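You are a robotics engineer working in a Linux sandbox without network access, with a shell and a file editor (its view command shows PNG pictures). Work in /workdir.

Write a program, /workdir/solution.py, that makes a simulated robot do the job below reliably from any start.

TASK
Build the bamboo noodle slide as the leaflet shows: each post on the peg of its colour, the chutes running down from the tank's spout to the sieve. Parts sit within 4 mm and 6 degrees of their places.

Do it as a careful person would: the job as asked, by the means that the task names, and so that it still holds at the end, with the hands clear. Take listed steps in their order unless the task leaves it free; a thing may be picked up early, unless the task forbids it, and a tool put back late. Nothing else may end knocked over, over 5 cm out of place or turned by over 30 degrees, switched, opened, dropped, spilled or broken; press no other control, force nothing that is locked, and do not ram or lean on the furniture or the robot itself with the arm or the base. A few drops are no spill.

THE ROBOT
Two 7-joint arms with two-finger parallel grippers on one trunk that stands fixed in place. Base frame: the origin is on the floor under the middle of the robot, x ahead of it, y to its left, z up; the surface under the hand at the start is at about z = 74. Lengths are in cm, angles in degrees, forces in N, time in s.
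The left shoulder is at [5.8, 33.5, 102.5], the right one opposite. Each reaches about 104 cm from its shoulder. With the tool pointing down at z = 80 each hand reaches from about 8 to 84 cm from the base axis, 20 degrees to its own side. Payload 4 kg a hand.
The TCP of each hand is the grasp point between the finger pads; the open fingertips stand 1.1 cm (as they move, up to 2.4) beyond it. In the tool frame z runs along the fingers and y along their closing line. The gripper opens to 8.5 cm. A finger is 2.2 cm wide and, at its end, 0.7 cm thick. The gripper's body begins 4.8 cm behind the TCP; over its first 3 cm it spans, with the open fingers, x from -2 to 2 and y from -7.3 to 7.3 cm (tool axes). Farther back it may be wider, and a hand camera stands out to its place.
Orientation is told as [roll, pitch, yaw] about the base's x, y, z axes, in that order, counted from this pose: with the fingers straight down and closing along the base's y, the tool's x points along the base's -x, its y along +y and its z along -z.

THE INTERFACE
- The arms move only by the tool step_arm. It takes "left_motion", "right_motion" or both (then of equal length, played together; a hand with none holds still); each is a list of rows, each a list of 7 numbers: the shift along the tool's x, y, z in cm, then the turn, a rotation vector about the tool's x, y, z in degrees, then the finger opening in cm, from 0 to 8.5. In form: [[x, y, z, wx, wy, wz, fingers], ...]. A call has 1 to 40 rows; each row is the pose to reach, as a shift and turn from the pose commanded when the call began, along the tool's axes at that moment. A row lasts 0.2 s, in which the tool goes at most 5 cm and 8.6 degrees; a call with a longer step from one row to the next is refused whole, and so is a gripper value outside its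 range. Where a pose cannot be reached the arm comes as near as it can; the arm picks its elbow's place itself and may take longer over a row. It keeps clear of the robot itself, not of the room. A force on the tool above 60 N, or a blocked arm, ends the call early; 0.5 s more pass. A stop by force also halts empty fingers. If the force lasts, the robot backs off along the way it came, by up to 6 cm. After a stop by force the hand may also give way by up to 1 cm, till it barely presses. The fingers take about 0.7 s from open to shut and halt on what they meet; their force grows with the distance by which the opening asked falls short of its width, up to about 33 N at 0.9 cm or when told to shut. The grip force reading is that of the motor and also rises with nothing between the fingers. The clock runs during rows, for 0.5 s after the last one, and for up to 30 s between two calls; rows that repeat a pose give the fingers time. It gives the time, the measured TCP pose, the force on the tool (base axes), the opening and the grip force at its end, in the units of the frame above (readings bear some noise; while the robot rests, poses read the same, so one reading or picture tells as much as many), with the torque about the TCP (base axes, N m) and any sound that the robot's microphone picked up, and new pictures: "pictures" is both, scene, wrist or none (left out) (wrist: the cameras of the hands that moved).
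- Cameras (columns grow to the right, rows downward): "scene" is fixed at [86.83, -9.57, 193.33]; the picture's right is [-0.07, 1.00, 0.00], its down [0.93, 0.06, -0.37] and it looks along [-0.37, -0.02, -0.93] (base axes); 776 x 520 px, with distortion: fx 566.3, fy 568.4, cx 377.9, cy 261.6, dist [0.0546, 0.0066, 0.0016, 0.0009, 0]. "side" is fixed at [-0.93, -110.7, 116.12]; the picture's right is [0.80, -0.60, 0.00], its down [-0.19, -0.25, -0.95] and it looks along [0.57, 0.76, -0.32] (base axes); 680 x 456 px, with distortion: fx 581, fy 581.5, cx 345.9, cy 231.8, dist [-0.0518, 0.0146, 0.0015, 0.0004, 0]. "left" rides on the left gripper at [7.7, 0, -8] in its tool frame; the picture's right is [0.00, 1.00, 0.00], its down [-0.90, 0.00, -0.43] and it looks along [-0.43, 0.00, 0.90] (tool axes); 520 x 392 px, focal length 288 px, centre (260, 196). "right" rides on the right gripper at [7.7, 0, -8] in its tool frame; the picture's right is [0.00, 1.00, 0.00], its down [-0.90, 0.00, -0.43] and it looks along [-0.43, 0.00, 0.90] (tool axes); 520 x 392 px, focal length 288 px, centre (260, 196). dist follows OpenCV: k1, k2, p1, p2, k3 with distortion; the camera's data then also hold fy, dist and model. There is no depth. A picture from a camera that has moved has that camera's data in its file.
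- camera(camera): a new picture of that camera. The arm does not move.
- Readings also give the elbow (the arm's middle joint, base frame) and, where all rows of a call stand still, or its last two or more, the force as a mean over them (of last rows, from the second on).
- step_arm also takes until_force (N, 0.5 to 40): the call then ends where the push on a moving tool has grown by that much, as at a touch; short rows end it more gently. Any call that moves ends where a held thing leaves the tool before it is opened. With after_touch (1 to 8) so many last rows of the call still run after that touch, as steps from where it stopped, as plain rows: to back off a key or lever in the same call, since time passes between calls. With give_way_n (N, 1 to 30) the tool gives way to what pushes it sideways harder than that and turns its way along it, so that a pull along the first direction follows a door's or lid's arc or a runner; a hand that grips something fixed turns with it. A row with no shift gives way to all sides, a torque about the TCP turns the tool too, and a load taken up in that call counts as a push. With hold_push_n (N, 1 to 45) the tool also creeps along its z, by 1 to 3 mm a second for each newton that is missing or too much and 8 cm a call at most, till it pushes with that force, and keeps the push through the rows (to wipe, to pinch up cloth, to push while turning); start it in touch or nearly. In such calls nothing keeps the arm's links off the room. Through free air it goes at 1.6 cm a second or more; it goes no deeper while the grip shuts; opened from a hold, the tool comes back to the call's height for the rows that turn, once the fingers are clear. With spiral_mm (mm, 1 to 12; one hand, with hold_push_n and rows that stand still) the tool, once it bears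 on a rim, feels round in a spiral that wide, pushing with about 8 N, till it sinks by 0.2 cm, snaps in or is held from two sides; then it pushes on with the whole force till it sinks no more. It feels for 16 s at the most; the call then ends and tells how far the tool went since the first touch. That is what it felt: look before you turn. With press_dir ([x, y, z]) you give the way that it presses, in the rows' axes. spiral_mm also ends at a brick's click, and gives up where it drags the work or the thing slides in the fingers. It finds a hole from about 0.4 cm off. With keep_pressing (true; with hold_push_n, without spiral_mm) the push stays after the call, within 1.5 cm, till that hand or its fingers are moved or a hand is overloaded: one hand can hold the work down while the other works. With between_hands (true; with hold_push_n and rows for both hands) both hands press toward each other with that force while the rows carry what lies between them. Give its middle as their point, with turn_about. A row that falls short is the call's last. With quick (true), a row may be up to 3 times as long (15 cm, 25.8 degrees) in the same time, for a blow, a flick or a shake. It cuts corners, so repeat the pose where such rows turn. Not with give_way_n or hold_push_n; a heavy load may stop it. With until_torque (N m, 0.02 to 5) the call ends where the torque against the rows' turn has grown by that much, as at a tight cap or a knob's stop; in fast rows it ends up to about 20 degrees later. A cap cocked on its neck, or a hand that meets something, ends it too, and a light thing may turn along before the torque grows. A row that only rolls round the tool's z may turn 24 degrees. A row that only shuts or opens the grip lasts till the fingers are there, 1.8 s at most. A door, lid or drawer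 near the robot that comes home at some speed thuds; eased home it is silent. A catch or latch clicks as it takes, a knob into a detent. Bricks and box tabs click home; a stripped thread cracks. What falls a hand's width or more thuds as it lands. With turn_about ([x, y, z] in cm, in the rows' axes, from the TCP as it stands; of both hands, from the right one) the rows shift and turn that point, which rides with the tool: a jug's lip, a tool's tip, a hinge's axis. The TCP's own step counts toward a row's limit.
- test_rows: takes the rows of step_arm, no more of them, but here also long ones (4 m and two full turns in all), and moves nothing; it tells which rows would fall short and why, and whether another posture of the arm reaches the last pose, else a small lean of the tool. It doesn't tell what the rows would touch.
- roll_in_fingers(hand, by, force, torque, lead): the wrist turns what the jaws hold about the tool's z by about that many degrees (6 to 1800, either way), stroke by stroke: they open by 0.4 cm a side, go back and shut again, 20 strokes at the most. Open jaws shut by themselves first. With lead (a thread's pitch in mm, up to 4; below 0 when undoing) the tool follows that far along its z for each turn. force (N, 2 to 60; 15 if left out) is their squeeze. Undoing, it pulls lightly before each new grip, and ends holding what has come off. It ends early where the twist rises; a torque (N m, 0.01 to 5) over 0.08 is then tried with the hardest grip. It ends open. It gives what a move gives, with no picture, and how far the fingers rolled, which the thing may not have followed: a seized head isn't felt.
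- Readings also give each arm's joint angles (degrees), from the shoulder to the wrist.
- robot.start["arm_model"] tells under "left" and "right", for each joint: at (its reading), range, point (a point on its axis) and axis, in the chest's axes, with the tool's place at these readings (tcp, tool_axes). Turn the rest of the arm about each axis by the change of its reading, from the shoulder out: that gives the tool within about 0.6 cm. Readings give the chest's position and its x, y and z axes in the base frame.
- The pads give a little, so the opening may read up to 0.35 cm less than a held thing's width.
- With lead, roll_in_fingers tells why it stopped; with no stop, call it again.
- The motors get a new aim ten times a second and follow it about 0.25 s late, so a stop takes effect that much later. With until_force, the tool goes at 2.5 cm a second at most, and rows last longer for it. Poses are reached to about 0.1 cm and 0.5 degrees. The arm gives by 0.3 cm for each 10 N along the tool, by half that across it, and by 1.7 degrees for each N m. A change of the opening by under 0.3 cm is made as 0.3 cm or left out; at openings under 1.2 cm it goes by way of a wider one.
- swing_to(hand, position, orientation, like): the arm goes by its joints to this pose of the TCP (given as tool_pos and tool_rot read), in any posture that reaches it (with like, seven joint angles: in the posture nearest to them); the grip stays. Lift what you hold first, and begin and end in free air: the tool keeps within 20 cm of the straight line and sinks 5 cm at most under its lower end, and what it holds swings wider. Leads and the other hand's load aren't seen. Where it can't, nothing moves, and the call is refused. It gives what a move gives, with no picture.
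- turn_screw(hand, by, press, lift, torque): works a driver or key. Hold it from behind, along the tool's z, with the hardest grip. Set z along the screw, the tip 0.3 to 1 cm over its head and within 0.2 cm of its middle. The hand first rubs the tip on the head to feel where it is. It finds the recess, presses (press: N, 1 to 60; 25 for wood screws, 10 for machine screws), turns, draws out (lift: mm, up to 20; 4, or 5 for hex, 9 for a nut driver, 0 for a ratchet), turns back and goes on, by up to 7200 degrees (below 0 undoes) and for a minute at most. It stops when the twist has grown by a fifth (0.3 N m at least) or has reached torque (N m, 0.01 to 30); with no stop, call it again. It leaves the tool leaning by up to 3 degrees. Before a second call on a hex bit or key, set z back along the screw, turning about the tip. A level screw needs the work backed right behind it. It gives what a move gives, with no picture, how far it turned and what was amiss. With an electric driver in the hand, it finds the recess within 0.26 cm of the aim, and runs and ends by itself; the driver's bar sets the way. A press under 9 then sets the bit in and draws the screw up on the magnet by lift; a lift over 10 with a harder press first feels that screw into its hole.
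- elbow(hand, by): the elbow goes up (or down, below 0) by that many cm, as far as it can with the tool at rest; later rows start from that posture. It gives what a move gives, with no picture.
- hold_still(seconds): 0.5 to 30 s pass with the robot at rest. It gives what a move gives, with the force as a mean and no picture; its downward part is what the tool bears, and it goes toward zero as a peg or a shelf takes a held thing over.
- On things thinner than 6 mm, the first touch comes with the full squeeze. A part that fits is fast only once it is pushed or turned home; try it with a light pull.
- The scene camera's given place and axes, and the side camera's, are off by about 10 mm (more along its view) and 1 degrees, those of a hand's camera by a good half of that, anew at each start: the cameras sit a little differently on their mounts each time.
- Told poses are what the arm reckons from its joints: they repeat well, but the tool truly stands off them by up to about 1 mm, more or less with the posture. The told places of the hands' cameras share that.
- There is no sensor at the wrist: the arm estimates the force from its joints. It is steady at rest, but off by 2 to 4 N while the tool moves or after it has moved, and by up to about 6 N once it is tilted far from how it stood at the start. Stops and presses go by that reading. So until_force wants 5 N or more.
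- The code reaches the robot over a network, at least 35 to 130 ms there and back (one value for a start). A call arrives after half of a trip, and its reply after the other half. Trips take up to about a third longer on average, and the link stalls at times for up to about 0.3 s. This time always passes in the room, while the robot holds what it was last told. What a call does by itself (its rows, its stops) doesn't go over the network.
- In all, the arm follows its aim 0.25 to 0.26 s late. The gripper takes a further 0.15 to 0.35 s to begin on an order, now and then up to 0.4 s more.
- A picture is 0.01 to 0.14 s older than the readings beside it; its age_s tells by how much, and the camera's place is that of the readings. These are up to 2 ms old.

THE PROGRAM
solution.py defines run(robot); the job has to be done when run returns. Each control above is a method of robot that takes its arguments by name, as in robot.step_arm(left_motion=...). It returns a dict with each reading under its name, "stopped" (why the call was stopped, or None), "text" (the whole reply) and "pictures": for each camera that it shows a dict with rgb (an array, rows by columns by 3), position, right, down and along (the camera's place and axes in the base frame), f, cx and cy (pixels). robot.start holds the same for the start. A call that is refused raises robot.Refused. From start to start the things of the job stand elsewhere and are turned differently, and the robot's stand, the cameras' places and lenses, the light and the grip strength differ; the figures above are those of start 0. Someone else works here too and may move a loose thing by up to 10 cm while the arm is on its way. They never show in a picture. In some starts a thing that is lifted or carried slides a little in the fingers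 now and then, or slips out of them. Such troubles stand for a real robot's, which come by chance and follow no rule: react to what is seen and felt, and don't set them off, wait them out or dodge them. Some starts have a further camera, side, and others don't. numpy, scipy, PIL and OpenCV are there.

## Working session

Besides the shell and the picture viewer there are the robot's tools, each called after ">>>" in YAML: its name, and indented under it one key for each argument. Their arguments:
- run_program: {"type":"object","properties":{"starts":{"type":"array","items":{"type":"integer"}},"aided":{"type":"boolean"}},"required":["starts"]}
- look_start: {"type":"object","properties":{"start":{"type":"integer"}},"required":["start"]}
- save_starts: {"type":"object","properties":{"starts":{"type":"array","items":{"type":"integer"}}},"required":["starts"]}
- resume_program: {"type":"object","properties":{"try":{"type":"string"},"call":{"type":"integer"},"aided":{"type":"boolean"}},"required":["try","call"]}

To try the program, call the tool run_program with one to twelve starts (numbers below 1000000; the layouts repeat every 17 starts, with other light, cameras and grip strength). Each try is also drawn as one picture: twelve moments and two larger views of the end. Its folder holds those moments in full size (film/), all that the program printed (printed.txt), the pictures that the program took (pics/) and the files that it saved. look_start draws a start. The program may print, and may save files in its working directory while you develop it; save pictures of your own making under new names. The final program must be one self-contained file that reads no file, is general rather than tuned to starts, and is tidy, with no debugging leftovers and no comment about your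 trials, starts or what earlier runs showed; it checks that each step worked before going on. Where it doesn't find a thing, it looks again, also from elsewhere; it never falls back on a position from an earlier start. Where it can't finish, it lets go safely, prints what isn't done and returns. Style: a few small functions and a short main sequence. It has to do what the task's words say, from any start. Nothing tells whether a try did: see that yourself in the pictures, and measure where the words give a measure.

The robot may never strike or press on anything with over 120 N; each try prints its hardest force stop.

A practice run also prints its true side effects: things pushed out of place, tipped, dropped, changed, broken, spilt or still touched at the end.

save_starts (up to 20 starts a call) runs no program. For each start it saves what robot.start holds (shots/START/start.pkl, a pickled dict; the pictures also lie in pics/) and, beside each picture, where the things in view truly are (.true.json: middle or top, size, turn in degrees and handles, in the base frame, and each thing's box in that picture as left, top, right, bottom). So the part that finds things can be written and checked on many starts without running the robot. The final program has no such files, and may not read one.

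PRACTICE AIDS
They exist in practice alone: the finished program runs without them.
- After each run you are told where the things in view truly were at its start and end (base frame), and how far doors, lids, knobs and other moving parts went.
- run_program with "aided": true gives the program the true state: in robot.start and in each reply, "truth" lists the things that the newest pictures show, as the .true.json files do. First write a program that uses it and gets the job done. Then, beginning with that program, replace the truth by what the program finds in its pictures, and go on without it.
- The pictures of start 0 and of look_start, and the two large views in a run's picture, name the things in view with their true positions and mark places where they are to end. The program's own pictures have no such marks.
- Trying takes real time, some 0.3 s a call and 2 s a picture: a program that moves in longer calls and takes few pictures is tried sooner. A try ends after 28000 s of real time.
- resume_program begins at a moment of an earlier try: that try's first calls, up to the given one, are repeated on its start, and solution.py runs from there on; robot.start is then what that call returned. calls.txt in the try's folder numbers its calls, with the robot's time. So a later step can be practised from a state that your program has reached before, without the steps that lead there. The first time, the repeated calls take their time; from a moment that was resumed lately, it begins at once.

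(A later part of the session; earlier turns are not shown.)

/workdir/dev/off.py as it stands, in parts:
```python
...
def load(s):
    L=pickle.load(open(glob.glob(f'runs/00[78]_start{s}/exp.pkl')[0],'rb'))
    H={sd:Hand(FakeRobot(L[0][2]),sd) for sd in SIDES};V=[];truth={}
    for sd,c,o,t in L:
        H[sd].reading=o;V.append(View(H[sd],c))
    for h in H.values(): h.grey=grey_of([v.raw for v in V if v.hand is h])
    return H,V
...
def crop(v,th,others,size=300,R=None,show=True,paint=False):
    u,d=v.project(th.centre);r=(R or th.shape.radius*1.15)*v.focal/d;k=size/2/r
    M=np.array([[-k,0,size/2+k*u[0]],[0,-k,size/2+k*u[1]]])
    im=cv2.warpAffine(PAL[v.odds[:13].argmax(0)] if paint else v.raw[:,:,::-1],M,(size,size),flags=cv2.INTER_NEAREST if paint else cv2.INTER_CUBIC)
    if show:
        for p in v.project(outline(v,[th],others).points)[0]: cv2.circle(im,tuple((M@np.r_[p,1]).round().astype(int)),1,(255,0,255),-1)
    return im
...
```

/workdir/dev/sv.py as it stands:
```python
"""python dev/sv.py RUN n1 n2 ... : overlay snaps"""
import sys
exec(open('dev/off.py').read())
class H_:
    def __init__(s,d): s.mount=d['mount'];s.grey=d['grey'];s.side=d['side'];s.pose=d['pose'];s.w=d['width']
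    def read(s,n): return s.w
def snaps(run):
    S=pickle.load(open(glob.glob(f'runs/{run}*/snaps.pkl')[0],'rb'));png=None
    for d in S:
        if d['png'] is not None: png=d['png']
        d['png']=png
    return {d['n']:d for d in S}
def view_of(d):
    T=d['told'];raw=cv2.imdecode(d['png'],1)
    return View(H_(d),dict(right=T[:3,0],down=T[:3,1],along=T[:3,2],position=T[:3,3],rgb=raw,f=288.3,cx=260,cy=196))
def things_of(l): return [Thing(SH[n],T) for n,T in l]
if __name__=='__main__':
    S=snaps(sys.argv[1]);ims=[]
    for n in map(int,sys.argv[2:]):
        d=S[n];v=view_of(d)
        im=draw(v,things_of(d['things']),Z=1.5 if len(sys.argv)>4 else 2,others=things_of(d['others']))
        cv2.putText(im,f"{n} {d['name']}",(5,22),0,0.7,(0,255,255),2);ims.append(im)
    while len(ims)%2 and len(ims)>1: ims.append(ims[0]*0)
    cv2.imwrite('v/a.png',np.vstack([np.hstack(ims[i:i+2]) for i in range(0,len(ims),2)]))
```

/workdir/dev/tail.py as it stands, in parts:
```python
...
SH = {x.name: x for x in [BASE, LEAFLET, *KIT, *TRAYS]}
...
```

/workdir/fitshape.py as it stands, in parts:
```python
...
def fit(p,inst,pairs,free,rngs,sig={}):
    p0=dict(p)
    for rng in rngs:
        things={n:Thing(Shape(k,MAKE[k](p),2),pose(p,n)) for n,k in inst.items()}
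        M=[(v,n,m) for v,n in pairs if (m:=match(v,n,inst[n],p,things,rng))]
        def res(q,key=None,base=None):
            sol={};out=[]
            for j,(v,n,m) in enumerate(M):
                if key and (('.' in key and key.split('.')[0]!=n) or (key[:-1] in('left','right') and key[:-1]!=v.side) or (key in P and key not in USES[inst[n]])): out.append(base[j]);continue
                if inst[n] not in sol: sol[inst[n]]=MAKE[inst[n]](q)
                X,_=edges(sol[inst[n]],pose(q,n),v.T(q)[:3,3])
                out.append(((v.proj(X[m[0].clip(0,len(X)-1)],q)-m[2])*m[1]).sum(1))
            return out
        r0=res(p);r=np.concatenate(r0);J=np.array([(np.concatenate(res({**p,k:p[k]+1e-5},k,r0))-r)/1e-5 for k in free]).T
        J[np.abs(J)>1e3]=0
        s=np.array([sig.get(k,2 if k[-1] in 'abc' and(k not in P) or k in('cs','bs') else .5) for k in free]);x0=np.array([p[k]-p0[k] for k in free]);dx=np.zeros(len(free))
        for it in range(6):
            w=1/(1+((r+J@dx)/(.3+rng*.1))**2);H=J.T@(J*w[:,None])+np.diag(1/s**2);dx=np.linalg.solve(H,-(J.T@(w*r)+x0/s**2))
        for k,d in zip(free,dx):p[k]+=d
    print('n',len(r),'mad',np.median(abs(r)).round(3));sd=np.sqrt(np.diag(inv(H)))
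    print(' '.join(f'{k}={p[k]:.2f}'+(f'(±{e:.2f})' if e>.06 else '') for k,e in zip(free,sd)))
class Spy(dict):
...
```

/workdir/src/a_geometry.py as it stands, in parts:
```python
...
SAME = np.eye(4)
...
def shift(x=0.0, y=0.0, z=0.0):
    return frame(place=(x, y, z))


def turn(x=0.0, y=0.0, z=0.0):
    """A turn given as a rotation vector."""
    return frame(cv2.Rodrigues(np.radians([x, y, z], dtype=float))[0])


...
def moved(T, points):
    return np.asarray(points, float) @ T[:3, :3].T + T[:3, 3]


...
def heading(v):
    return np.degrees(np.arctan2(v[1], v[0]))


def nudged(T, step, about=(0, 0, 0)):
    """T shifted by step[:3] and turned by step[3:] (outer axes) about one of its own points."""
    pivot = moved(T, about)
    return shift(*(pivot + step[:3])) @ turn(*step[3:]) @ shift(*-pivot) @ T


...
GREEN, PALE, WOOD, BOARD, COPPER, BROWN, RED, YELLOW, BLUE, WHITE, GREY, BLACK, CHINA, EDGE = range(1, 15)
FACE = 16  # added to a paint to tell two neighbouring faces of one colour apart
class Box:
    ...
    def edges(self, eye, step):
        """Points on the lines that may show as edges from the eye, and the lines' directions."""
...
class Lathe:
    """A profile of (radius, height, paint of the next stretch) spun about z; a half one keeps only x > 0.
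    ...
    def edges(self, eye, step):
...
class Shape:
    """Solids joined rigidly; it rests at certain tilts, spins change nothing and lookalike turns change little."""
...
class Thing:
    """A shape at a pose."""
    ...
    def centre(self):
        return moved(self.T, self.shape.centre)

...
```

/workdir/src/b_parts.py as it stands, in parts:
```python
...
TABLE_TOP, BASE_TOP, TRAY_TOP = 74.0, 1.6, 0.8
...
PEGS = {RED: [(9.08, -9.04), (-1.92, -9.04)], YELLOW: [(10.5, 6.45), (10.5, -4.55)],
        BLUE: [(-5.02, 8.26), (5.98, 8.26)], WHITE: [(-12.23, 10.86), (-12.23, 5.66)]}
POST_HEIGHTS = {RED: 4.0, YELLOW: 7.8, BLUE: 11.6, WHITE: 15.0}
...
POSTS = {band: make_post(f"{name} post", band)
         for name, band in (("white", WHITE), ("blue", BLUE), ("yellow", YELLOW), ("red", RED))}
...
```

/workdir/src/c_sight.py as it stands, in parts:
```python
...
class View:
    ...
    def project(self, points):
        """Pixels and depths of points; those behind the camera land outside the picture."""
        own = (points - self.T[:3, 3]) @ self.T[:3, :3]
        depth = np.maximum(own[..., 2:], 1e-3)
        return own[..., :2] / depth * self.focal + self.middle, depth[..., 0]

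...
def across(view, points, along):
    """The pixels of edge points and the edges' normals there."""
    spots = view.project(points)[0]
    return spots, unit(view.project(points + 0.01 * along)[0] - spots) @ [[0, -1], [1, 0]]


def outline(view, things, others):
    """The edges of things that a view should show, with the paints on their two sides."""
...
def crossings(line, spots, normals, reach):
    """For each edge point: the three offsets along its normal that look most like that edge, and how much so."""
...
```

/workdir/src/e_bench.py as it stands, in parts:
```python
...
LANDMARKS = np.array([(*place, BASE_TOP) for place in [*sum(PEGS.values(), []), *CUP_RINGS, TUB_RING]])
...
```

```bash
cd /workdir; sed -n '/STEP 14/,$p' runs/011_start0/log.txt | grep -v "travel" | cut -c1-200; echo; sed -n '/STEP 8/,/STEP 10/p;/STEP 14/,$p' runs/011_start1/log.txt | grep -v "travel\|press" | cut -c1-170 | head -75
```

```text
[230 481s] STEP 14
[230 481s] plan 14 right 5.0 chute [ 73.75 -59.65  76.42] yaw -121.6 tilt 0.0 [ 74.36 -58.67  78.65  25.54 -15.73  58.37] [ 56.72 -18.86  91.93  30.16  -0.63  89.04] False
[233 494s] measure #66 0.86 [-0.1  -0.14  0.   -0.   -0.    0.09] chute [ 73.65 -59.8   76.42] yaw -121.5 tilt 0.0 true [73.7, -59.7, 76.4] -122.0 0
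[235 498s] grasp None 4.14 4.16 32.5 [ 1.1 -0.6 -0.3] [-0.04  0.02 -0.   -0.04  0.13 -0.29]
[238 504s] load #67 0.73 [ 0.09  0.05  0.13 -0.27 -0.3   0.06] chute [ 49.99 -23.89  93.19] yaw -91.0 tilt 0.4 true [49.9, -23.8, 93.1] -91.0 0
[238 504s] site #68 0.66 [ 0.12  0.15 -0.07  0.04 -0.02 -0.08] base [ 48.6  -19.36  75.7 ] yaw -91.2 tilt 0.2 true [48.6, -19.4, 75.7] -91.0 0
[238 504s] support #69 0.77 [ 0.01  0.01  0.   -0.    0.   -0.  ] blue post [ 56.96 -14.45  81.91] yaw 178.8 tilt 0.2 true [56.9, -14.5, 81.9] -91.0 0
[238 504s] support #70 0.58 [-0.02  0.   -0.   -0.   -0.    0.  ] blue post [ 56.72 -25.39  81.87] yaw 43.8 tilt 0.1 true [56.6, -25.5, 81.9] 134.0 0
[240 508s] touch True 0.13 [0.1 0.9 1.6] [ 0.07 -0.    0.14 -0.06 -0.07 -0.12]
[241 510s] press None 0.12 [-1.7 -0.6 13.8] [ 0.1  -0.02  0.13 -0.06 -0.16 -0.17]
[244 513s] measure #71 0.77 [ 0.02 -0.22  0.12 -0.19 -0.   -0.22] chute [ 56.85 -20.06  89.74] yaw -91.4 tilt 0.2 true [56.8, -20.0, 89.6] -91.0 0
[244 513s] STEP 15
[244 513s] plan 15 right 0.6 tank [35.6  24.86 78.55] yaw -141.4 tilt 8.9 [ 35.83  25.54  81.44   9.28 -17.09 235.07] [ 57.09  -7.59  97.58  19.78   3.9  281.71] False
[246 520s] measure #72 0.64 [ 0.04  0.06 -0.    0.22 -0.14 -0.13] tank [35.63 24.9  78.54] yaw -141.6 tilt 8.8 true [35.6, 24.9, 78.5] -142.0 9
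[248 524s] grasp None 5.81 5.78 32.6 [1.1 0.9 0.2] [-0.13  0.01 -0.1   0.07 -0.24  0.06]
[252 533s] load #73 0.63 [ 0.15  0.04  0.02  0.05  0.03 -0.66] tank [ 54.78 -12.06  98.  ] yaw -93.9 tilt 0.4 true [54.7, -12.1, 98.0] -94.0 1
[252 533s] site #74 0.5 [-0.02  0.08  0.    0.    0.03  0.18] base [ 48.61 -19.3   75.71] yaw -91.0 tilt 0.2 true [48.6, -19.4, 75.7] -91.0 0
[252 533s] support #75 0.61 [ 0.04 -0.09 -0.    0.02  0.01  0.  ] white post [54.45 -7.19 83.63] yaw 179.0 tilt 0.3 true [54.4, -7.3, 83.6] -91.0 0
[252 533s] support #76 0.45 [ 0.01  0.05 -0.   -0.02  0.01  0.  ] white post [59.73 -7.31 83.68] yaw -151.0 tilt 0.4 true [59.6, -7.4, 83.6] -61.0 0
[254 538s] touch True -0.02 [ 0.9 -0.8  1.2] [-0.02  0.04 -0.02 -0.21 -0.02  0.05]
[255 539s] press None -0.05 [ 0.3 -1.6 13.7] [ 0.02  0.08 -0.05 -0.04 -0.27  0.14]
[258 543s] measure #77 0.65 [ 0.02  0.01 -0.02  0.01  0.04  1.07] tank [57.08 -8.1  94.64] yaw -90.5 tilt 0.2 true [57.0, -8.1, 94.6] -91.0 0
[258 543s] STEP 16
[258 543s] plan 16 left 1.9 lid [49.24 30.43 75.28] yaw 180.0 tilt 0.0 [ 49.09  29.9   78.17  14.49  -3.89 254.96] [ 56.6   -7.02 102.23  -7.53 -12.97 149.  ] False
[262 556s] measure #78 0.87 [ 0.06 -0.11  0.   -0.    0.   -0.  ] lid [49.3  30.32 75.28] yaw 180.0 tilt 0.0 true [49.2, 30.4, 75.3] -135.0 0
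[264 560s] grasp None 1.78 1.7 32.8 [-1.1  0.8  0.2] [ 0.03  0.03  0.   -0.07  0.12 -0.32]
[267 567s] load #79 0.6 [-0.1   0.01  0.08  0.19 -0.29  0.04] lid [ 53.08  -5.07 102.26] yaw 104.3 tilt 0.6 true [53.2, -5.0, 102.2] 149.0 1
[267 567s] site #80 0.58 [-0.09 -0.08  0.01 -0.05 -0.05  0.04] base [ 48.54 -19.41  75.72] yaw -90.9 tilt 0.2 true [48.6, -19.4, 75.7] -91.0 0
[267 567s] support #81 0.61 [-0.01  0.01  0.    0.01 -0.   -0.39] tank [56.97 -8.17 94.65] yaw -90.9 tilt 0.2 true [57.0, -8.1, 94.6] -91.0 0
[269 571s] touch True -0.05 [-0.1  0.2  1.7] [ 0.03  0.02 -0.05 -0.16 -0.13 -0.22]
[270 572s] press None -0.05 [-1.1  0.8  9.6] [ 0.04 -0.01 -0.05 -0.26 -0.53 -0.15]
[273 576s] measure #82 0.65 [ 0.02 -0.01 -0.01 -0.01 -0.02 -0.  ] lid [56.99 -7.37 99.33] yaw 104.1 tilt 0.2 true [57.1, -7.3, 99.2] 149.0 0
[273 576s] STEP 17
[273 576s] plan 17 right 0.1 spout [54.3   5.41 75.35] yaw 179.5 tilt 90.0 [ 54.32   6.61  77.44   0.     0.19 269.52] [ 56.87 -14.26  96.2    0.15  -0.16  89.13] False
[276 588s] measure #83 0.65 [ 0.03  0.03  0.    0.    0.   -0.52] spout [54.34  5.44 75.35] yaw 179.0 tilt 90.0 true [54.3, 5.4, 75.4] -91.0 18
[278 592s] grasp None 1.18 1.16 32.6 [ 1.5 -0.1  1.4] [-0.05 -0.07 -0.01 -0.3  -0.   -0.4 ]
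[281 602s] load #84 0.69 [ 0.    0.03  0.25 -0.98 -0.04  0.42] spout [ 63.67 -11.24  95.81] yaw -81.6 tilt 90.9 true [63.6, -11.2, 95.6] 89.0 21
[281 602s] site #85 0.47 [ 0.12  0.06  0.04 -0.04  0.18 -0.12] base [ 48.59 -19.34  75.79] yaw -91.1 tilt 0.1 true [48.6, -19.4, 75.7] -91.0 0
[281 602s] support #86 0.58 [-0.02  0.01 -0.    0.   -0.01  0.52] tank [57.09 -8.1  94.69] yaw -90.5 tilt 0.1 true [57.0, -8.1, 94.6] -91.0 0
[284 607s] touch False -0.52 [ 1.7 -2.9  0.2] [-0.02  0.52  0.06  0.11  0.34 -0.  ]
[285 608s] press None -1.25 [ 1.2 -4.5  2.3] [ 0.02  1.25  0.12  0.11  0.34 -0.  ]
[288 611s] measure #87 0.67 [-0.05  0.05  0.01  0.01  0.   -0.47] spout [ 57.   -12.93  94.17] yaw 99.7 tilt 89.9 true [56.9, -12.9, 93.9] 89.0 22
[289 616s] cpu 52.665577923

[145 318s] STEP 8
[145 318s] plan 8 right 2.7 chute [ 47.19 -54.18  77.22] yaw 89.9 tilt 0.0 [ 47.19 -52.51  79.55   0.     0.    89.93] [ 41.48 -26.78  84.38  -0.23  -0.    90.59] False
[147 324s] measure #34 0.63 [ 0.05 -0.03 -0.   -0.   -0.    0.12] chute [ 47.24 -54.21  77.22] yaw 90.1 tilt 0.0 true [47.2, -54.1, 77.2] 90.0 0
[149 328s] grasp None 4.15 4.16 43.8 [ 1.3 -0.5  2.1] [-0.01 -0.01 -0.06  0.1   0.1  -0.25]
[152 334s] load #35 0.68 [ 0.02 -0.1   0.23  0.11 -0.53  0.  ] chute [ 49.58 -28.49  85.45] yaw 90.4 tilt 0.5 true [49.5, -28.3, 85.3] 90.0 0
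[152 334s] site #36 0.52 [ 0.08 -0.12  0.02  0.03  0.02 -0.07] base [ 50.61 -24.81  75.74] yaw -89.2 tilt 0.2 true [50.6, -24.8, 75.7] -89.0 0
[152 334s] support #37 0.51 [-0.06  0.06  0.   -0.   -0.    0.  ] red post [ 41.48 -22.98  78.07] yaw -179.2 tilt 0.2 true [41.5, -23.0, 78.1] -89.0 0
[152 334s] support #38 0.47 [ 0.03 -0.01 -0.    0.   -0.    0.  ] red post [ 41.66 -34.02  78.11] yaw 165.8 tilt 0.2 true [41.7, -34.0, 78.1] 98.0 0
[154 338s] touch True 1.18 [ 1.3 -0.9  0.4] [-0.05  0.01  1.18 -0.09 -0.06  0.09]
[156 341s] TROUBLE 8 the chute did not go home
[158 344s] load #39 0.7 [ 0.02  0.    0.1   4.66 -0.11  0.31] chute [ 49.52 -28.15  85.25] yaw 91.5 tilt 4.4 true [49.5, -28.0, 85.1] 91.0 4
[158 344s] site #40 0.56 [-0.01  0.02  0.01 -0.01  0.01 -0.06] base [ 50.6  -24.8   75.75] yaw -89.3 tilt 0.2 true [50.6, -24.8, 75.7] -89.0 0
[158 344s] support #41 0.59 [ 0.01  0.03 -0.   -0.   -0.    0.  ] red post [ 41.49 -22.93  78.07] yaw -179.3 tilt 0.2 true [41.5, -23.0, 78.1] -89.0 0
[158 344s] support #42 0.47 [-0.03 -0.02 -0.   -0.   -0.   -0.  ] red post [ 41.62 -34.01  78.11] yaw 165.7 tilt 0.2 true [41.6, -34.0, 78.1] 99.0 0
[160 348s] touch True 0.2 [ 1.1 -1.3  0.3] [ 0.09 -0.04  0.2   0.17 -0.08  0.1 ]
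[164 353s] measure #43 0.73 [0.03 0.03 0.15 0.11 0.   0.04] chute [ 41.58 -28.51  82.24] yaw 90.7 tilt 0.1 true [41.5, -28.5, 82.0] 91.0 0
[164 353s] STEP 9
[164 353s] plan 9 right 2.8 chute [ 54.02 -54.17  77.22] yaw 90.0 tilt 0.0 [ 54.02 -52.5   79.55   0.    -0.    90.03] [ 50.07 -35.27  88.23  -0.21   0.03 180.9 ] False
[166 357s] measure #44 0.62 [ 0.04 -0.04  0.   -0.    0.    0.04] chute [ 54.06 -54.21  77.22] yaw 90.1 tilt 0.0 true [54.0, -54.1, 77.2] 90.0 0
[168 361s] grasp None 4.15 4.16 43.4 [ 0.9  0.9 -0.1] [ 0.01 -0.01 -0.04 -0.1   0.    0.37]
[171 367s] load #45 0.64 [ 0.02  0.05  0.19  2.56  0.21 -0.  ] chute [ 51.72 -27.09  89.37] yaw -178.9 tilt 2.6 true [51.6, -27.3, 89.2] -179.0 0
[171 367s] site #46 0.59 [-0.05  0.05  0.01  0.02  0.    0.01] base [ 50.55 -24.75  75.76] yaw -89.2 tilt 0.2 true [50.6, -24.8, 75.7] -89.0 0
[171 367s] support #47 0.44 [-0.02  0.04 -0.   -0.   -0.    0.  ] yellow post [ 46.08 -35.28  80.05] yaw 135.8 tilt 0.2 true [46.1, -35.3, 80.0] -118.0 0
[171 367s] support #48 0.47 [ 0.01 -0.04 -0.    0.01  0.   -0.  ] yellow post [ 57.17 -35.18  80.06] yaw -179.2 tilt 0.2 true [57.2, -35.2, 80.0] 18.0 0
[173 371s] touch True 1.19 [ 0.3  0.6 -0.2] [ 0.02 -0.02  1.19 -0.35  0.04  0.05]
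[175 374s] TROUBLE 9 the chute did not go home
[177 376s] load #49 0.67 [ 0.01 -0.01  0.03  1.16  0.35 -0.  ] chute [ 51.7  -27.15  89.12] yaw -179.9 tilt 1.5 true [51.6, -27.4, 88.9] 180.0 2
[177 376s] site #50 0.61 [-0.02  0.01 -0.02  0.   -0.   -0.01] base [ 50.53 -24.75  75.75] yaw -89.2 tilt 0.2 true [50.6, -24.8, 75.7] -89.0 0
[177 376s] support #51 0.48 [-0.01 -0.   -0.    0.01  0.    0.  ] yellow post [ 46.06 -35.28  80.03] yaw 135.8 tilt 0.2 true [46.1, -35.3, 80.0] -118.0 0
[177 376s] support #52 0.51 [-0.   -0.   -0.    0.02  0.    0.  ] yellow post [ 57.14 -35.18  80.05] yaw -179.2 tilt 0.2 true [57.2, -35.2, 80.0] 18.0 0
[179 380s] touch True 1.25 [-0.6  0.8  0.4] [ 0.07 -0.03  1.25 -0.2   0.01  0.16]
[181 383s] TROUBLE 9 the chute did not go home
[183 385s] load #53 0.71 [ 0.02 -0.02 -0.01  0.41  0.32  0.05] chute [ 51.65 -43.25  89.06] yaw -179.3 tilt 0.9 true [51.5, -43.5, 88.9] -180.0 4
[183 385s] site #54 0.52 [-0.    0.07 -0.08 -0.05 -0.02 -0.02] base [ 50.53 -24.68  75.66] yaw -89.3 tilt 0.2 true [50.6, -24.8, 75.7] -89.0 0
[183 385s] support #55 0.55 [-0.   -0.    0.   -0.01 -0.   -0.  ] yellow post [ 46.05 -35.21  79.95] yaw 135.8 tilt 0.3 true [46.1, -35.3, 80.0] -118.0 0
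[183 385s] support #56 0.5 [-0.    0.01 -0.   -0.03  0.   -0.  ] yellow post [ 57.14 -35.11  79.96] yaw -179.3 tilt 0.2 true [57.2, -35.2, 80.0] 18.0 0
[185 389s] touch True 1.31 [ 0.2 -0.8  2.3] [ 0.01  0.02  1.31  0.36 -0.15  0.07]
[187 392s] TROUBLE 9 the chute did not go home
[189 394s] load #57 0.65 [-0.01 -0.05  0.07  0.44 -2.24  0.03] chute [ 51.72 -27.09  89.15] yaw -179.4 tilt 2.1 true [51.6, -27.3, 89.0] -180.0 5
[189 394s] site #58 0.61 [ 0.01 -0.08  0.06  0.07  0.01 -0.  ] base [ 50.54 -24.76  75.73] yaw -89.3 tilt 0.2 true [50.6, -24.8, 75.7] -89.0 0
[189 394s] support #59 0.46 [ 0.   -0.02  0.    0.02  0.    0.  ] yellow post [ 46.07 -35.31  80.02] yaw 135.8 tilt 0.2 true [46.1, -35.3, 80.0] -118.0 0
[189 394s] support #60 0.52 [-0.01 -0.02 -0.    0.02  0.    0.  ] yellow post [ 57.14 -35.2   80.03] yaw -179.3 tilt 0.2 true [57.1, -35.2, 80.0] 18.0 0
[191 398s] touch True 1.26 [ 1.7 -0.1  0.9] [ 0.07 -0.01  1.26  0.03 -0.1  -0.25]
[193 401s] TROUBLE 9 the chute did not go home
[195 403s] load #61 0.71 [ 0.04 -0.   -0.    0.67  0.34  0.09] chute [ 51.63 -43.15  88.99] yaw -179.1 tilt 0.8 true [51.4, -43.4, 88.8] -179.0 5
[195 403s] site #62 0.53 [ 0.    0.09 -0.09 -0.06 -0.03  0.02] base [ 50.54 -24.68  75.63] yaw -89.2 tilt 0.2 true [50.6, -24.8, 75.7] -89.0 0
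[195 403s] support #63 0.56 [-0.    0.    0.   -0.02 -0.   -0.  ] yellow post [ 46.07 -35.23  79.93] yaw 135.8 tilt 0.3 true [46.2, -35.3, 80.0] -118.0 0
[195 403s] support #64 0.49 [-0.01  0.01 -0.   -0.03 -0.   -0.  ] yellow post [ 57.14 -35.1   79.94] yaw -179.2 tilt 0.3 true [57.1, -35.2, 80.0] 18.0 0
[197 407s] touch True 1.13 [ 0.3 -0.6  0.1] [ 0.04 -0.08  1.13  0.16  0.06  0.08]
[201 412s] measure #65 0.76 [ 0.1  -0.01  0.25 -0.03  0.01  0.21] chute [ 51.76 -35.15  86.05] yaw -179.1 tilt 0.3 true [51.6, -35.3, 85.8] -179.0 0
[201 412s] STEP 10
[259 516s] STEP 14
[259 516s] plan 14 right 0.0 chute [ 60.84 -54.08  77.22] yaw -90.1 tilt 0.0 [ 60.83 -55.75  79.55  -0.    -0.   269.91] [ 58.86 -26.89  91.94  -0.13   0.04 271.15] False
[261 521s] measure #84 0.7 [-0.1   0.13  0.   -0.   -0.    0.1 ] chute [ 60.74 -53.95  77.22] yaw -90.0 tilt 0.0 true [60.8, -54.1, 77.2] -90.0 0
[263 525s] grasp None 4.15 4.16 43.8 [ 0.8 -1.1  2.3] [ 0.   -0.02 -0.02  0.    0.1   0.21]
[266 530s] load #85 0.58 [-0.06  0.05  0.21 -0.33  2.04 -0.09] chute [ 66.79 -25.17  93.1 ] yaw -89.3 tilt 2.3 true [66.9, -25.4, 92.9] -89.0 0
[266 530s] site #86 0.41 [-0.13  0.1  -0.01 -0.02 -0.01  0.04] base [ 50.46 -24.81  75.69] yaw -89.1 tilt 0.2 true [50.6, -24.8, 75.7] -89.0 0
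[266 530s] support #87 0.5 [ 0.   -0.   -0.   -0.01 -0.03 -0.  ] blue post [ 58.81 -30.7   81.91] yaw -14.1 tilt 0.1 true [58.9, -30.7, 81.9] 76.0 0
[266 530s] support #88 0.43 [ 0.02  0.02 -0.    0.01 -0.01  0.  ] blue post [ 58.62 -19.7   81.89] yaw -179.1 tilt 0.2 true [58.7, -19.7, 81.9] -89.0 0
[268 535s] touch True 0.26 [ 0.5 -1.3  1.1] [ 0.03  0.01  0.26  0.04 -0.09  0.03]
[270 538s] TROUBLE 14 the chute did not go home
[272 540s] load #89 0.6 [ 0.03  0.04  0.01 -0.19  0.81  0.07] chute [ 66.75 -25.09  92.88] yaw -88.8 tilt 0.7 true [66.9, -25.3, 92.7] -89.0 2
[272 540s] site #90 0.44 [ 0.03 -0.02  0.01 -0.01 -0.   -0.03] base [ 50.48 -24.82  75.7 ] yaw -89.1 tilt 0.2 true [50.6, -24.8, 75.7] -89.0 0
[272 540s] support #91 0.49 [ 0.01 -0.   -0.   -0.01 -0.03 -0.  ] blue post [ 58.85 -30.72  81.92] yaw -14.1 tilt 0.1 true [58.9, -30.7, 81.9] 76.0 0
[272 540s] support #92 0.42 [ 0.    0.02 -0.    0.01 -0.    0.  ] blue post [ 58.66 -19.7   81.9 ] yaw -179.1 tilt 0.2 true [58.7, -19.7, 81.9] -89.0 0
[274 544s] touch True 1.27 [0.8 0.9 1.6] [ 0.06  0.05  1.27 -0.23  0.02  0.1 ]
[276 547s] TROUBLE 14 the chute did not go home
[278 549s] load #93 0.59 [ 0.01 -0.01  0.01  0.07  0.99  0.06] chute [ 66.69 -25.19  92.6 ] yaw -89.3 tilt 1.2 true [66.9, -25.4, 92.4] -89.0 2
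[278 549s] site #94 0.43 [-0.03  0.    0.    0.   -0.   -0.02] base [ 50.45 -24.82  75.7 ] yaw -89.2 tilt 0.2 true [50.6, -24.8, 75.7] -89.0 0
[278 549s] support #95 0.47 [ 0.01  0.01 -0.   -0.01 -0.02  0.  ] blue post [ 58.82 -30.71  81.92] yaw -14.2 tilt 0.1 true [58.9, -30.7, 81.9] 76.0 0
[278 549s] support #96 0.42 [ 0.    0.01 -0.    0.   -0.01  0.  ] blue post [ 58.63 -19.69  81.9 ] yaw -179.1 tilt 0.2 true [58.7, -19.7, 81.9] -89.0 0
[280 553s] touch True 1.29 [ 0.2 -0.3  1.3] [ 0.08 -0.02  1.29  0.15 -0.09  0.18]
[282 556s] TROUBLE 14 the chute did not go home
[284 558s] load #97 0.59 [ 0.02  0.02  0.02 -0.18  0.56  0.06] chute [ 66.64 -25.13  92.54] yaw -89.0 tilt 0.8 true [66.8, -25.4, 92.3] -89.0 3
[284 558s] site #98 0.43 [ 0.   -0.01 -0.    0.01 -0.01 -0.04] base [ 50.46 -24.82  75.69] yaw -89.2 tilt 0.2 true [50.6, -24.8, 75.7] -89.0 0
```

```bash
cd /workdir; python -c "
import cv2
im=cv2.imread('runs/011_start0/film.png');cv2.imwrite('v/b.png',im[600:])"; ls runs/011_start0/film
```

```text
00_0s.png
01_30s.png
02_53s.png
03_88s.png
04_141s.png
05_180s.png
06_217s.png
07_278s.png
08_331s.png
09_412s.png
10_494s.png
11_616s.png
```

View /workdir/v/b.png

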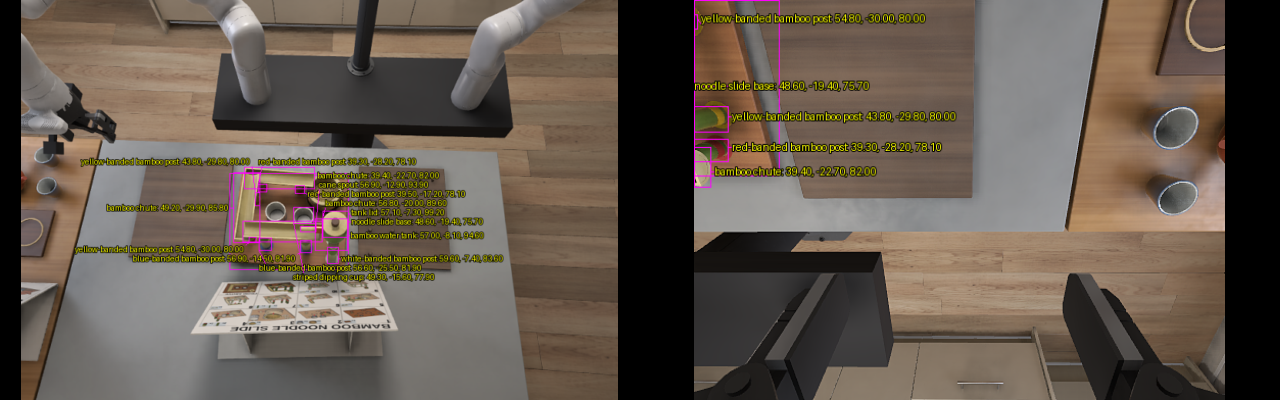

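```bash
cd /workdir; python - <<'EOF'
import json
for t in json.load(open('shots/0/pics/000_scene.true.json'))['things']: print(t['name'],t['size'],t['foot_top_z'],t['tilt'])
EOF
cat > dev/shp.py <<'EOF'
"""python dev/shp.py kind RUN... : refine shape dimensions on snaps"""
import sys
argv=sys.argv[:];sys.argv=sys.argv[:1]
exec(open('dev/sv.py').read().split("if __name__")[0])
def m_post(p,name):
    band={v.name:k for k,v in POSTS.items()}[name];H=POST_HEIGHTS[band]+1;h=H-p['tenon']
    return [Lathe(SAME,[(0,1.9,BLACK),(0.68,1.9,BLACK),(0.68,0,GREEN),(p['r'],0,GREEN),(p['r'],p['b0'],band),(p['rb'],p['b0'],band),(p['rb'],p['b1'],band),(p['r'],p['b1'],GREEN),(p['r'],h,PALE),(p['rt'],h,PALE+FACE),(p['rt'],H-p['ch'],PALE+FACE),(p['rtop'],H,PALE),(0,H)])]
def m_chute(p,name):
    axis=shift(z=p['z'])@turn(y=p['slope']);R,Ri,a,b,w=p['R'],p['Ri'],p['a'],p['b'],p['w']
    pipe=[(0,-a,PALE),(R,-a,GREEN),(R,b,PALE),(Ri,b,PALE+FACE),(Ri,-a+w,PALE+FACE),(0,-a+w)]
    S=[Lathe(axis@turn(y=90),pipe,half=True),Box(axis@shift(x=-a+w/2),(w,2*Ri,0.01),PALE)]
    S+=[Box(axis@shift(x=(b-a)/2,y=y*(R+Ri)/2),(a+b,R-Ri,0.01),PALE) for y in(-1,1)]
    for x,h in((-p['x0'],2.7),(p['x1'],1.95)): S.append(Lathe(shift(x),[(0,1.3,BLACK),(0.68,1.3,BLACK),(0.68,0,GREEN),(p['rl'],0,GREEN),(p['rl'],h,GREEN),(0,h)]))
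    return S
def m_tank(p,name):
    body=[(0,p['z0'],GREEN),(p['R'],p['z0'],GREEN),(p['R'],p['top'],PALE),(p['Ri'],p['top'],PALE+FACE),(p['Ri'],2.6,PALE+FACE),(0,2.6)]
    boss=[(p['rb'],2.6,COPPER),(p['rb'],p['end'],COPPER),(p['rh'],p['end'],BLACK),(p['rh'],2.9,BLACK),(0,2.9)]
    S=[Lathe(SAME,body),Lathe(shift(z=p['zs'])@turn(y=90),boss),Box(shift(z=p['pz']),(p['pw'],p['pl'],p['pt']),PALE)]
    return S+[Lathe(shift(y=y*p['fy']),[(0,0,GREEN),(p['fr'],0,GREEN),(p['fr'],1.5)]) for y in(-1,1)]
def m_lid(p,name):
    return [Lathe(SAME,[(0,0,PALE),(2.3,0,PALE),(2.3,p['z0'],PALE),(p['R'],p['z0'],PALE),(p['R'],p['z1'],PALE),(p['rk'],p['z1'],BROWN),(p['rk'],p['top'],BROWN),(0,p['top'])])]
def m_spout(p,name):
    L,r,re,ri,c=p['L'],p['r'],p['re'],p['ri'],p['c']
    return [Lathe(SAME,[(0,-1,BLACK),(ri,-1,BLACK),(ri,-L,PALE),(re,-L,PALE),(r,c-L,PALE),(r,L-c,PALE),(re,L,PALE),(ri,L,BLACK),(ri,1,BLACK),(0,1)])]
def m_cup(p,name):
    return [Lathe(SAME,[(0,0,WHITE),(p['r0'],0,CHINA),(p['R'],p['h'],WHITE),(p['Ri'],p['h'],CHINA),(p['ri'],p['zb'],CHINA),(0,p['zb'])])]
def m_base(p,name):
    S=[Box(shift(p['bx'],p['by'],BASE_TOP/2),(p['L'],p['W'],BASE_TOP),BOARD)];k=0
    for paint,places in PEGS.items():
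        for _ in places:
            T=shift(p[f'x{k}'],p[f'y{k}'],BASE_TOP+0.01);k+=1
            S.append(Lathe(T,[(p['ro'],0,paint),(p['ri'],0)]));S.append(Lathe(T,[(p['rp'],0,PALE),(p['rp'],p['h']-p['ch'],PALE),(p['rtop'],p['h'],PALE+FACE),(0,p['h'])]))
    for k,r in((8,p['rc']),(9,p['rc']),(10,p['rtub'])):
        S.append(Lathe(shift(p[f'x{k}'],p[f'y{k}'],BASE_TOP),[(r+p['w'],0,BROWN),(r+p['w'],p['rh'],BROWN),(r,p['rh'],BROWN),(r,0)]))
    return S
P=dict(post=dict(r=1.19,rb=1.24,b0=.5,b1=1.8,tenon=1.0,rt=.6,rtop=.47,ch=.15),
 chute=dict(z=4.17,slope=4,R=2.1,Ri=1.7,a=9.5,b=9.5,w=.4,x0=5.5,x1=5.5,rl=1.23),
 tank=dict(z0=1.8,R=2.87,Ri=2.42,top=8,rb=.96,end=4.5,rh=.65,zs=3.46,pz=1.62,pw=2.4,pl=7.6,pt=.36,fy=2.6,fr=1.26),
 lid=dict(z0=.6,z1=1.1,R=2.9,rk=.85,top=2.55),spout=dict(L=2.6,r=.58,re=.48,ri=.36,c=.15),cup=dict(r0=2.26,R=2.82,h=4.55,Ri=2.49,ri=1.98,zb=.5),
 base=dict(bx=0,by=0,L=31.4,W=26.2,ro=1.8,ri=1.25,rp=.6,h=1.8,ch=.2,rtop=.45,rc=2.48,rtub=4.98,w=.37,rh=.22,**{f'{a}{k}':v[i] for k,v in enumerate(LANDMARKS) for i,a in enumerate('xy')}))
kind=argv[1];p=P[kind];make=globals()['m_'+kind]
over=[a for a in argv[2:] if '=' in a];FIX=[]
for a in over:
    k,v=a.split('=');p[k]=float(v.rstrip('!'));FIX+=[k]*v.endswith('!')
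def shape(p,name): return Shape(name,make(p,name),step=1.5)
items=[]
for run in [a for a in argv[2:] if '=' not in a]:
  for f in glob.glob(f'runs/{run}*'):
    last=None
    for d in snaps(f[5:]+'/../'+f[5:]).values() if 0 else snaps(f[5:]).values():
        name,T=d['things'][0]
        if kind not in name: continue
        if last is not None and d['name']==last[0] and norm(T-last[1])<1.0 and norm(d['pose']-last[2])<1: continue
        last=(d['name'],T,d['pose'])
        t=Thing(SH[name],T);tr=d['truth'];tr=tr['things'] if isinstance(tr,dict) else tr
        b=min(tr,key=lambda x:norm(np.array(x['centre'])-t.centre))
        if norm(np.array(b['centre'])-t.centre)>1: continue
        if kind!='spout':
            if b['tilt']>0: continue
            T=shift(*t.centre[:2],b['foot_top_z'][0])@turn(z=heading(T[:3,0]))@shift(*-t.shape.centre[:2])
        else: T=shift(z=b['centre'][2]-t.centre[2])@T
        items.append(dict(v=view_of(d),name=name,T=T,others=things_of(d['others']+d['things'][1:]),d=d,tot=np.zeros(6)))
print(len(items),'views')
keys=[k for k in p if k not in FIX];p0=dict(p)
SP=np.array([.1,.1,.05,.3,.3,.5]) if kind!='base' else np.array([.15,.15,.05,.15,.15,.3])
for it,reach in enumerate((4,3,2,2,2)):
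    rows=[];names={i['name'] for i in items}
    sh={n:shape(p,n) for n in names};dsh={(n,k):shape({**p,k:p[k]+1e-4},n) for n in names for k in keys}
    n=len(keys);A=np.zeros((n,n));bb=np.zeros(n);back=[];ms=[]
    for i in items:
        v=i['v'];t=Thing(sh[i['name']],i['T']);l=outline(v,[t],i['others'])
        if len(l.points)<15: back.append(None);continue
        eye=v.T[:3,3];step=(3+t.shape.radius/6)*norm(t.centre-eye)/v.focal
        spots,normals=across(v,l.points,l.along);off,like=crossings(l,spots,normals,reach)
        G=[]
        for k in keys:
            pts=Thing(dsh[i['name'],k],i['T']).edges(eye,step)[0];dd,ix=cKDTree(pts).query(l.points)
            G.append(np.where(dd<1e-3,((v.project(pts[ix])[0]-spots)*normals).sum(1)/1e-4,0))
        Gp=[((v.project(moved(nudged(i['T'],e*1e-4,t.shape.centre)@inv(i['T']),l.points))[0]-spots)*normals).sum(1)/1e-4 for e in np.eye(6)]
        G=np.array(G).T;Gp=np.array(Gp).T
        fits=like*np.exp(-.5*(off/(reach*.5))**2)+1e-9;tg=(fits*off).sum(1)/fits.sum(1);w=fits.sum(1)/(fits.sum(1)+.15)/(1+(tg/(.4*reach))**2)/1.5**2
        ms.append(np.average((like*np.exp(-.5*off**2)).max(1),weights=l.worth))
        Hpp=(Gp.T*w)@Gp+np.diag(SP**-2);Hps=(Gp.T*w)@G;gp=Gp.T@(w*tg)-i['tot']/SP**2
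        A+=(G.T*w)@G-Hps.T@np.linalg.solve(Hpp,Hps);bb+=G.T@(w*tg)-Hps.T@np.linalg.solve(Hpp,gp);back.append((Hpp,Hps,gp,t.shape.centre))
    sig=np.array([1 if k=='slope' else .1 for k in keys]);A+=np.diag(sig**-2);bb-=np.array([p[k]-p0[k] for k in keys])/sig**2
    dx=np.linalg.solve(A,bb)
    for k,e in zip(keys,dx): p[k]+=e
    for i,b in zip(items,back):
        if b: e=np.linalg.solve(b[0],b[2]-b[1]@dx);i['tot']+=e;i['T']=nudged(i['T'],e,b[3])
    print('match',np.mean(ms).round(3),end='; ')
print();print(' '.join(f'{k}={p[k]:.3f}'+(f'(±{e:.2f})' if e>.02 else '') for k,e in zip(keys,np.sqrt(np.diag(inv(A))))))
print('dz by kind',{nm:np.mean([i['tot'][2] for i in items if i['d']['name']==nm]).round(3) for nm in {i['d']['name'] for i in items}})
ims=[crop(i['v'],Thing(shape(p,i['name']),i['T']),i['others'],390) for i in items[::max(1,len(items)//8)][:8]]
while len(ims)%4: ims.append(ims[0]*0)
cv2.imwrite(f'v/s_{kind}.png',np.vstack([np.hstack(ims[i:i+4]) for i in range(0,len(ims),4)]))
EOF
export OMP_NUM_THREADS=1 OPENBLAS_NUM_THREADS=1; for k in post chute tank lid spout cup base; do echo == $k; python dev/shp.py $k 010 011; done 2>&1 | tail -50
```

```text
noodle slide base [31.6, 26.4, 3.4] [74.0, 77.4] 0
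red-banded bamboo post [2.4, 2.4, 5.0] [74.8, 79.8] 0
red-banded bamboo post [2.4, 2.4, 5.0] [74.8, 79.8] 0
yellow-banded bamboo post [2.4, 2.4, 8.8] [74.8, 83.6] 0
yellow-banded bamboo post [2.4, 2.4, 8.8] [74.0, 82.8] 0
blue-banded bamboo post [2.4, 2.4, 12.6] [74.8, 87.4] 0
blue-banded bamboo post [2.4, 2.4, 12.6] [74.8, 87.4] 0
white-banded bamboo post [2.4, 2.4, 16.0] [74.8, 90.8] 0
white-banded bamboo post [2.4, 2.4, 16.0] [74.8, 90.8] 0
bamboo chute [19.0, 4.2, 4.9] [74.8, 79.7] 0
bamboo chute [19.0, 4.2, 4.9] [74.8, 79.7] 0
bamboo chute [19.0, 4.2, 4.9] [74.0, 78.9] 0
bamboo water tank [7.4, 7.7, 8.0] [74.0, 83.1] 9
cane spout [5.2, 1.2, 1.2] [74.6, 76.2] 18
tank lid [5.8, 5.8, 2.6] [74.0, 76.6] 0
striped dipping cup [5.6, 5.6, 4.6] [74.8, 79.4] 0
== post
119 views
match 0.421; match 0.448; match 0.46; match 0.465; match 0.466; 
r=1.186 rb=1.235 b0=0.499 b1=1.668 tenon=1.046 rt=0.603 rtop=0.446 ch=0.241
dz by kind {'load': np.float64(0.028), 'measure': np.float64(0.01), 'support': np.float64(0.003)}
== chute
27 views
match 0.472; match 0.652; match 0.723; match 0.753; match 0.766; 
z=4.266(±0.02) slope=3.963(±0.07) R=2.107 Ri=1.746 a=9.604(±0.06) b=9.656(±0.04) w=0.399(±0.03) x0=5.500(±0.10) x1=5.500(±0.10) rl=1.230(±0.10)
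dz by kind {'load': np.float64(0.006), 'measure': np.float64(-0.003)}
== tank
3 views
match 0.563; match 0.619; match 0.625; match 0.623; match 0.636; 
z0=1.857(±0.06) R=2.870 Ri=2.442 top=8.023(±0.05) rb=0.982 end=4.475(±0.03) rh=0.628(±0.03) zs=3.439(±0.05) pz=1.624(±0.06) pw=2.375(±0.07) pl=7.598(±0.06) pt=0.348(±0.07) fy=2.619(±0.05) fr=1.262(±0.04)
dz by kind {'measure': np.float64(-0.011), 'support': np.float64(0.014)}
== lid
2 views
match 0.713; match 0.767; match 0.781; match 0.788; match 0.788; 
z0=0.603(±0.10) z1=1.111(±0.08) R=2.917 rk=0.887 top=2.550(±0.08)
dz by kind {'measure': np.float64(0.002)}
== spout
3 views
match 0.46; match 0.585; match 0.626; match 0.644; match 0.653; 
L=2.621(±0.03) r=0.602 re=0.479(±0.03) ri=0.382 c=0.185(±0.05)
dz by kind {'load': np.float64(0.053), 'measure': np.float64(0.004)}
== cup
9 views
match 0.56; match 0.57; match 0.585; match 0.61; match 0.616; 
r0=2.277 R=2.817 h=4.538(±0.02) Ri=2.500 ri=1.969(±0.10) zb=0.501(±0.10)
dz by kind {'load': np.float64(0.029), 'measure': np.float64(-0.003)}
== base
56 views
match 0.489; match 0.526; match 0.532; match 0.536; match 0.538; 
bx=-0.017 by=0.072 L=31.448 W=26.254 ro=1.796 ri=1.258 rp=0.596 h=1.805 ch=0.248 rtop=0.440 rc=2.499 rtub=4.989 w=0.339 rh=0.273 x0=9.102 y0=-9.087 x1=-1.928 y1=-9.083 x2=10.525 y2=6.462 x3=10.526 y3=-4.580 x4=-5.036 y4=8.272 x5=5.997 y5=8.274 x6=-12.255 y6=10.871 x7=-12.256 y7=5.656 x8=-3.830 y8=0.634 x9=3.999 y9=-0.365 x10=-9.248 y10=-7.582
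dz by kind {'site': np.float64(0.003)}
```

```bash
cd /workdir; export OMP_NUM_THREADS=1 OPENBLAS_NUM_THREADS=1; python dev/shp.py chute 010 011 z=4.25 Ri=1.74 a=9.5! b=9.5! ; python dev/shp.py chute 010 011 z=4.25 Ri=1.74 a=9.6 b=9.6
```

```text
27 views
match 0.661; match 0.745; match 0.769; match 0.778; match 0.781; 
z=4.333 slope=3.943(±0.07) R=2.092 Ri=1.734 w=0.405(±0.03) x0=5.500(±0.10) x1=5.500(±0.10) rl=1.230(±0.10)
dz by kind {'measure': np.float64(0.007), 'load': np.float64(-0.009)}
27 views
match 0.668; match 0.75; match 0.774; match 0.78; match 0.782; 
z=4.260(±0.02) slope=3.982(±0.07) R=2.110 Ri=1.748 a=9.649(±0.06) b=9.695(±0.04) w=0.401(±0.03) x0=5.500(±0.10) x1=5.500(±0.10) rl=1.230(±0.10)
dz by kind {'load': np.float64(0.012), 'measure': np.float64(-0.008)}
```

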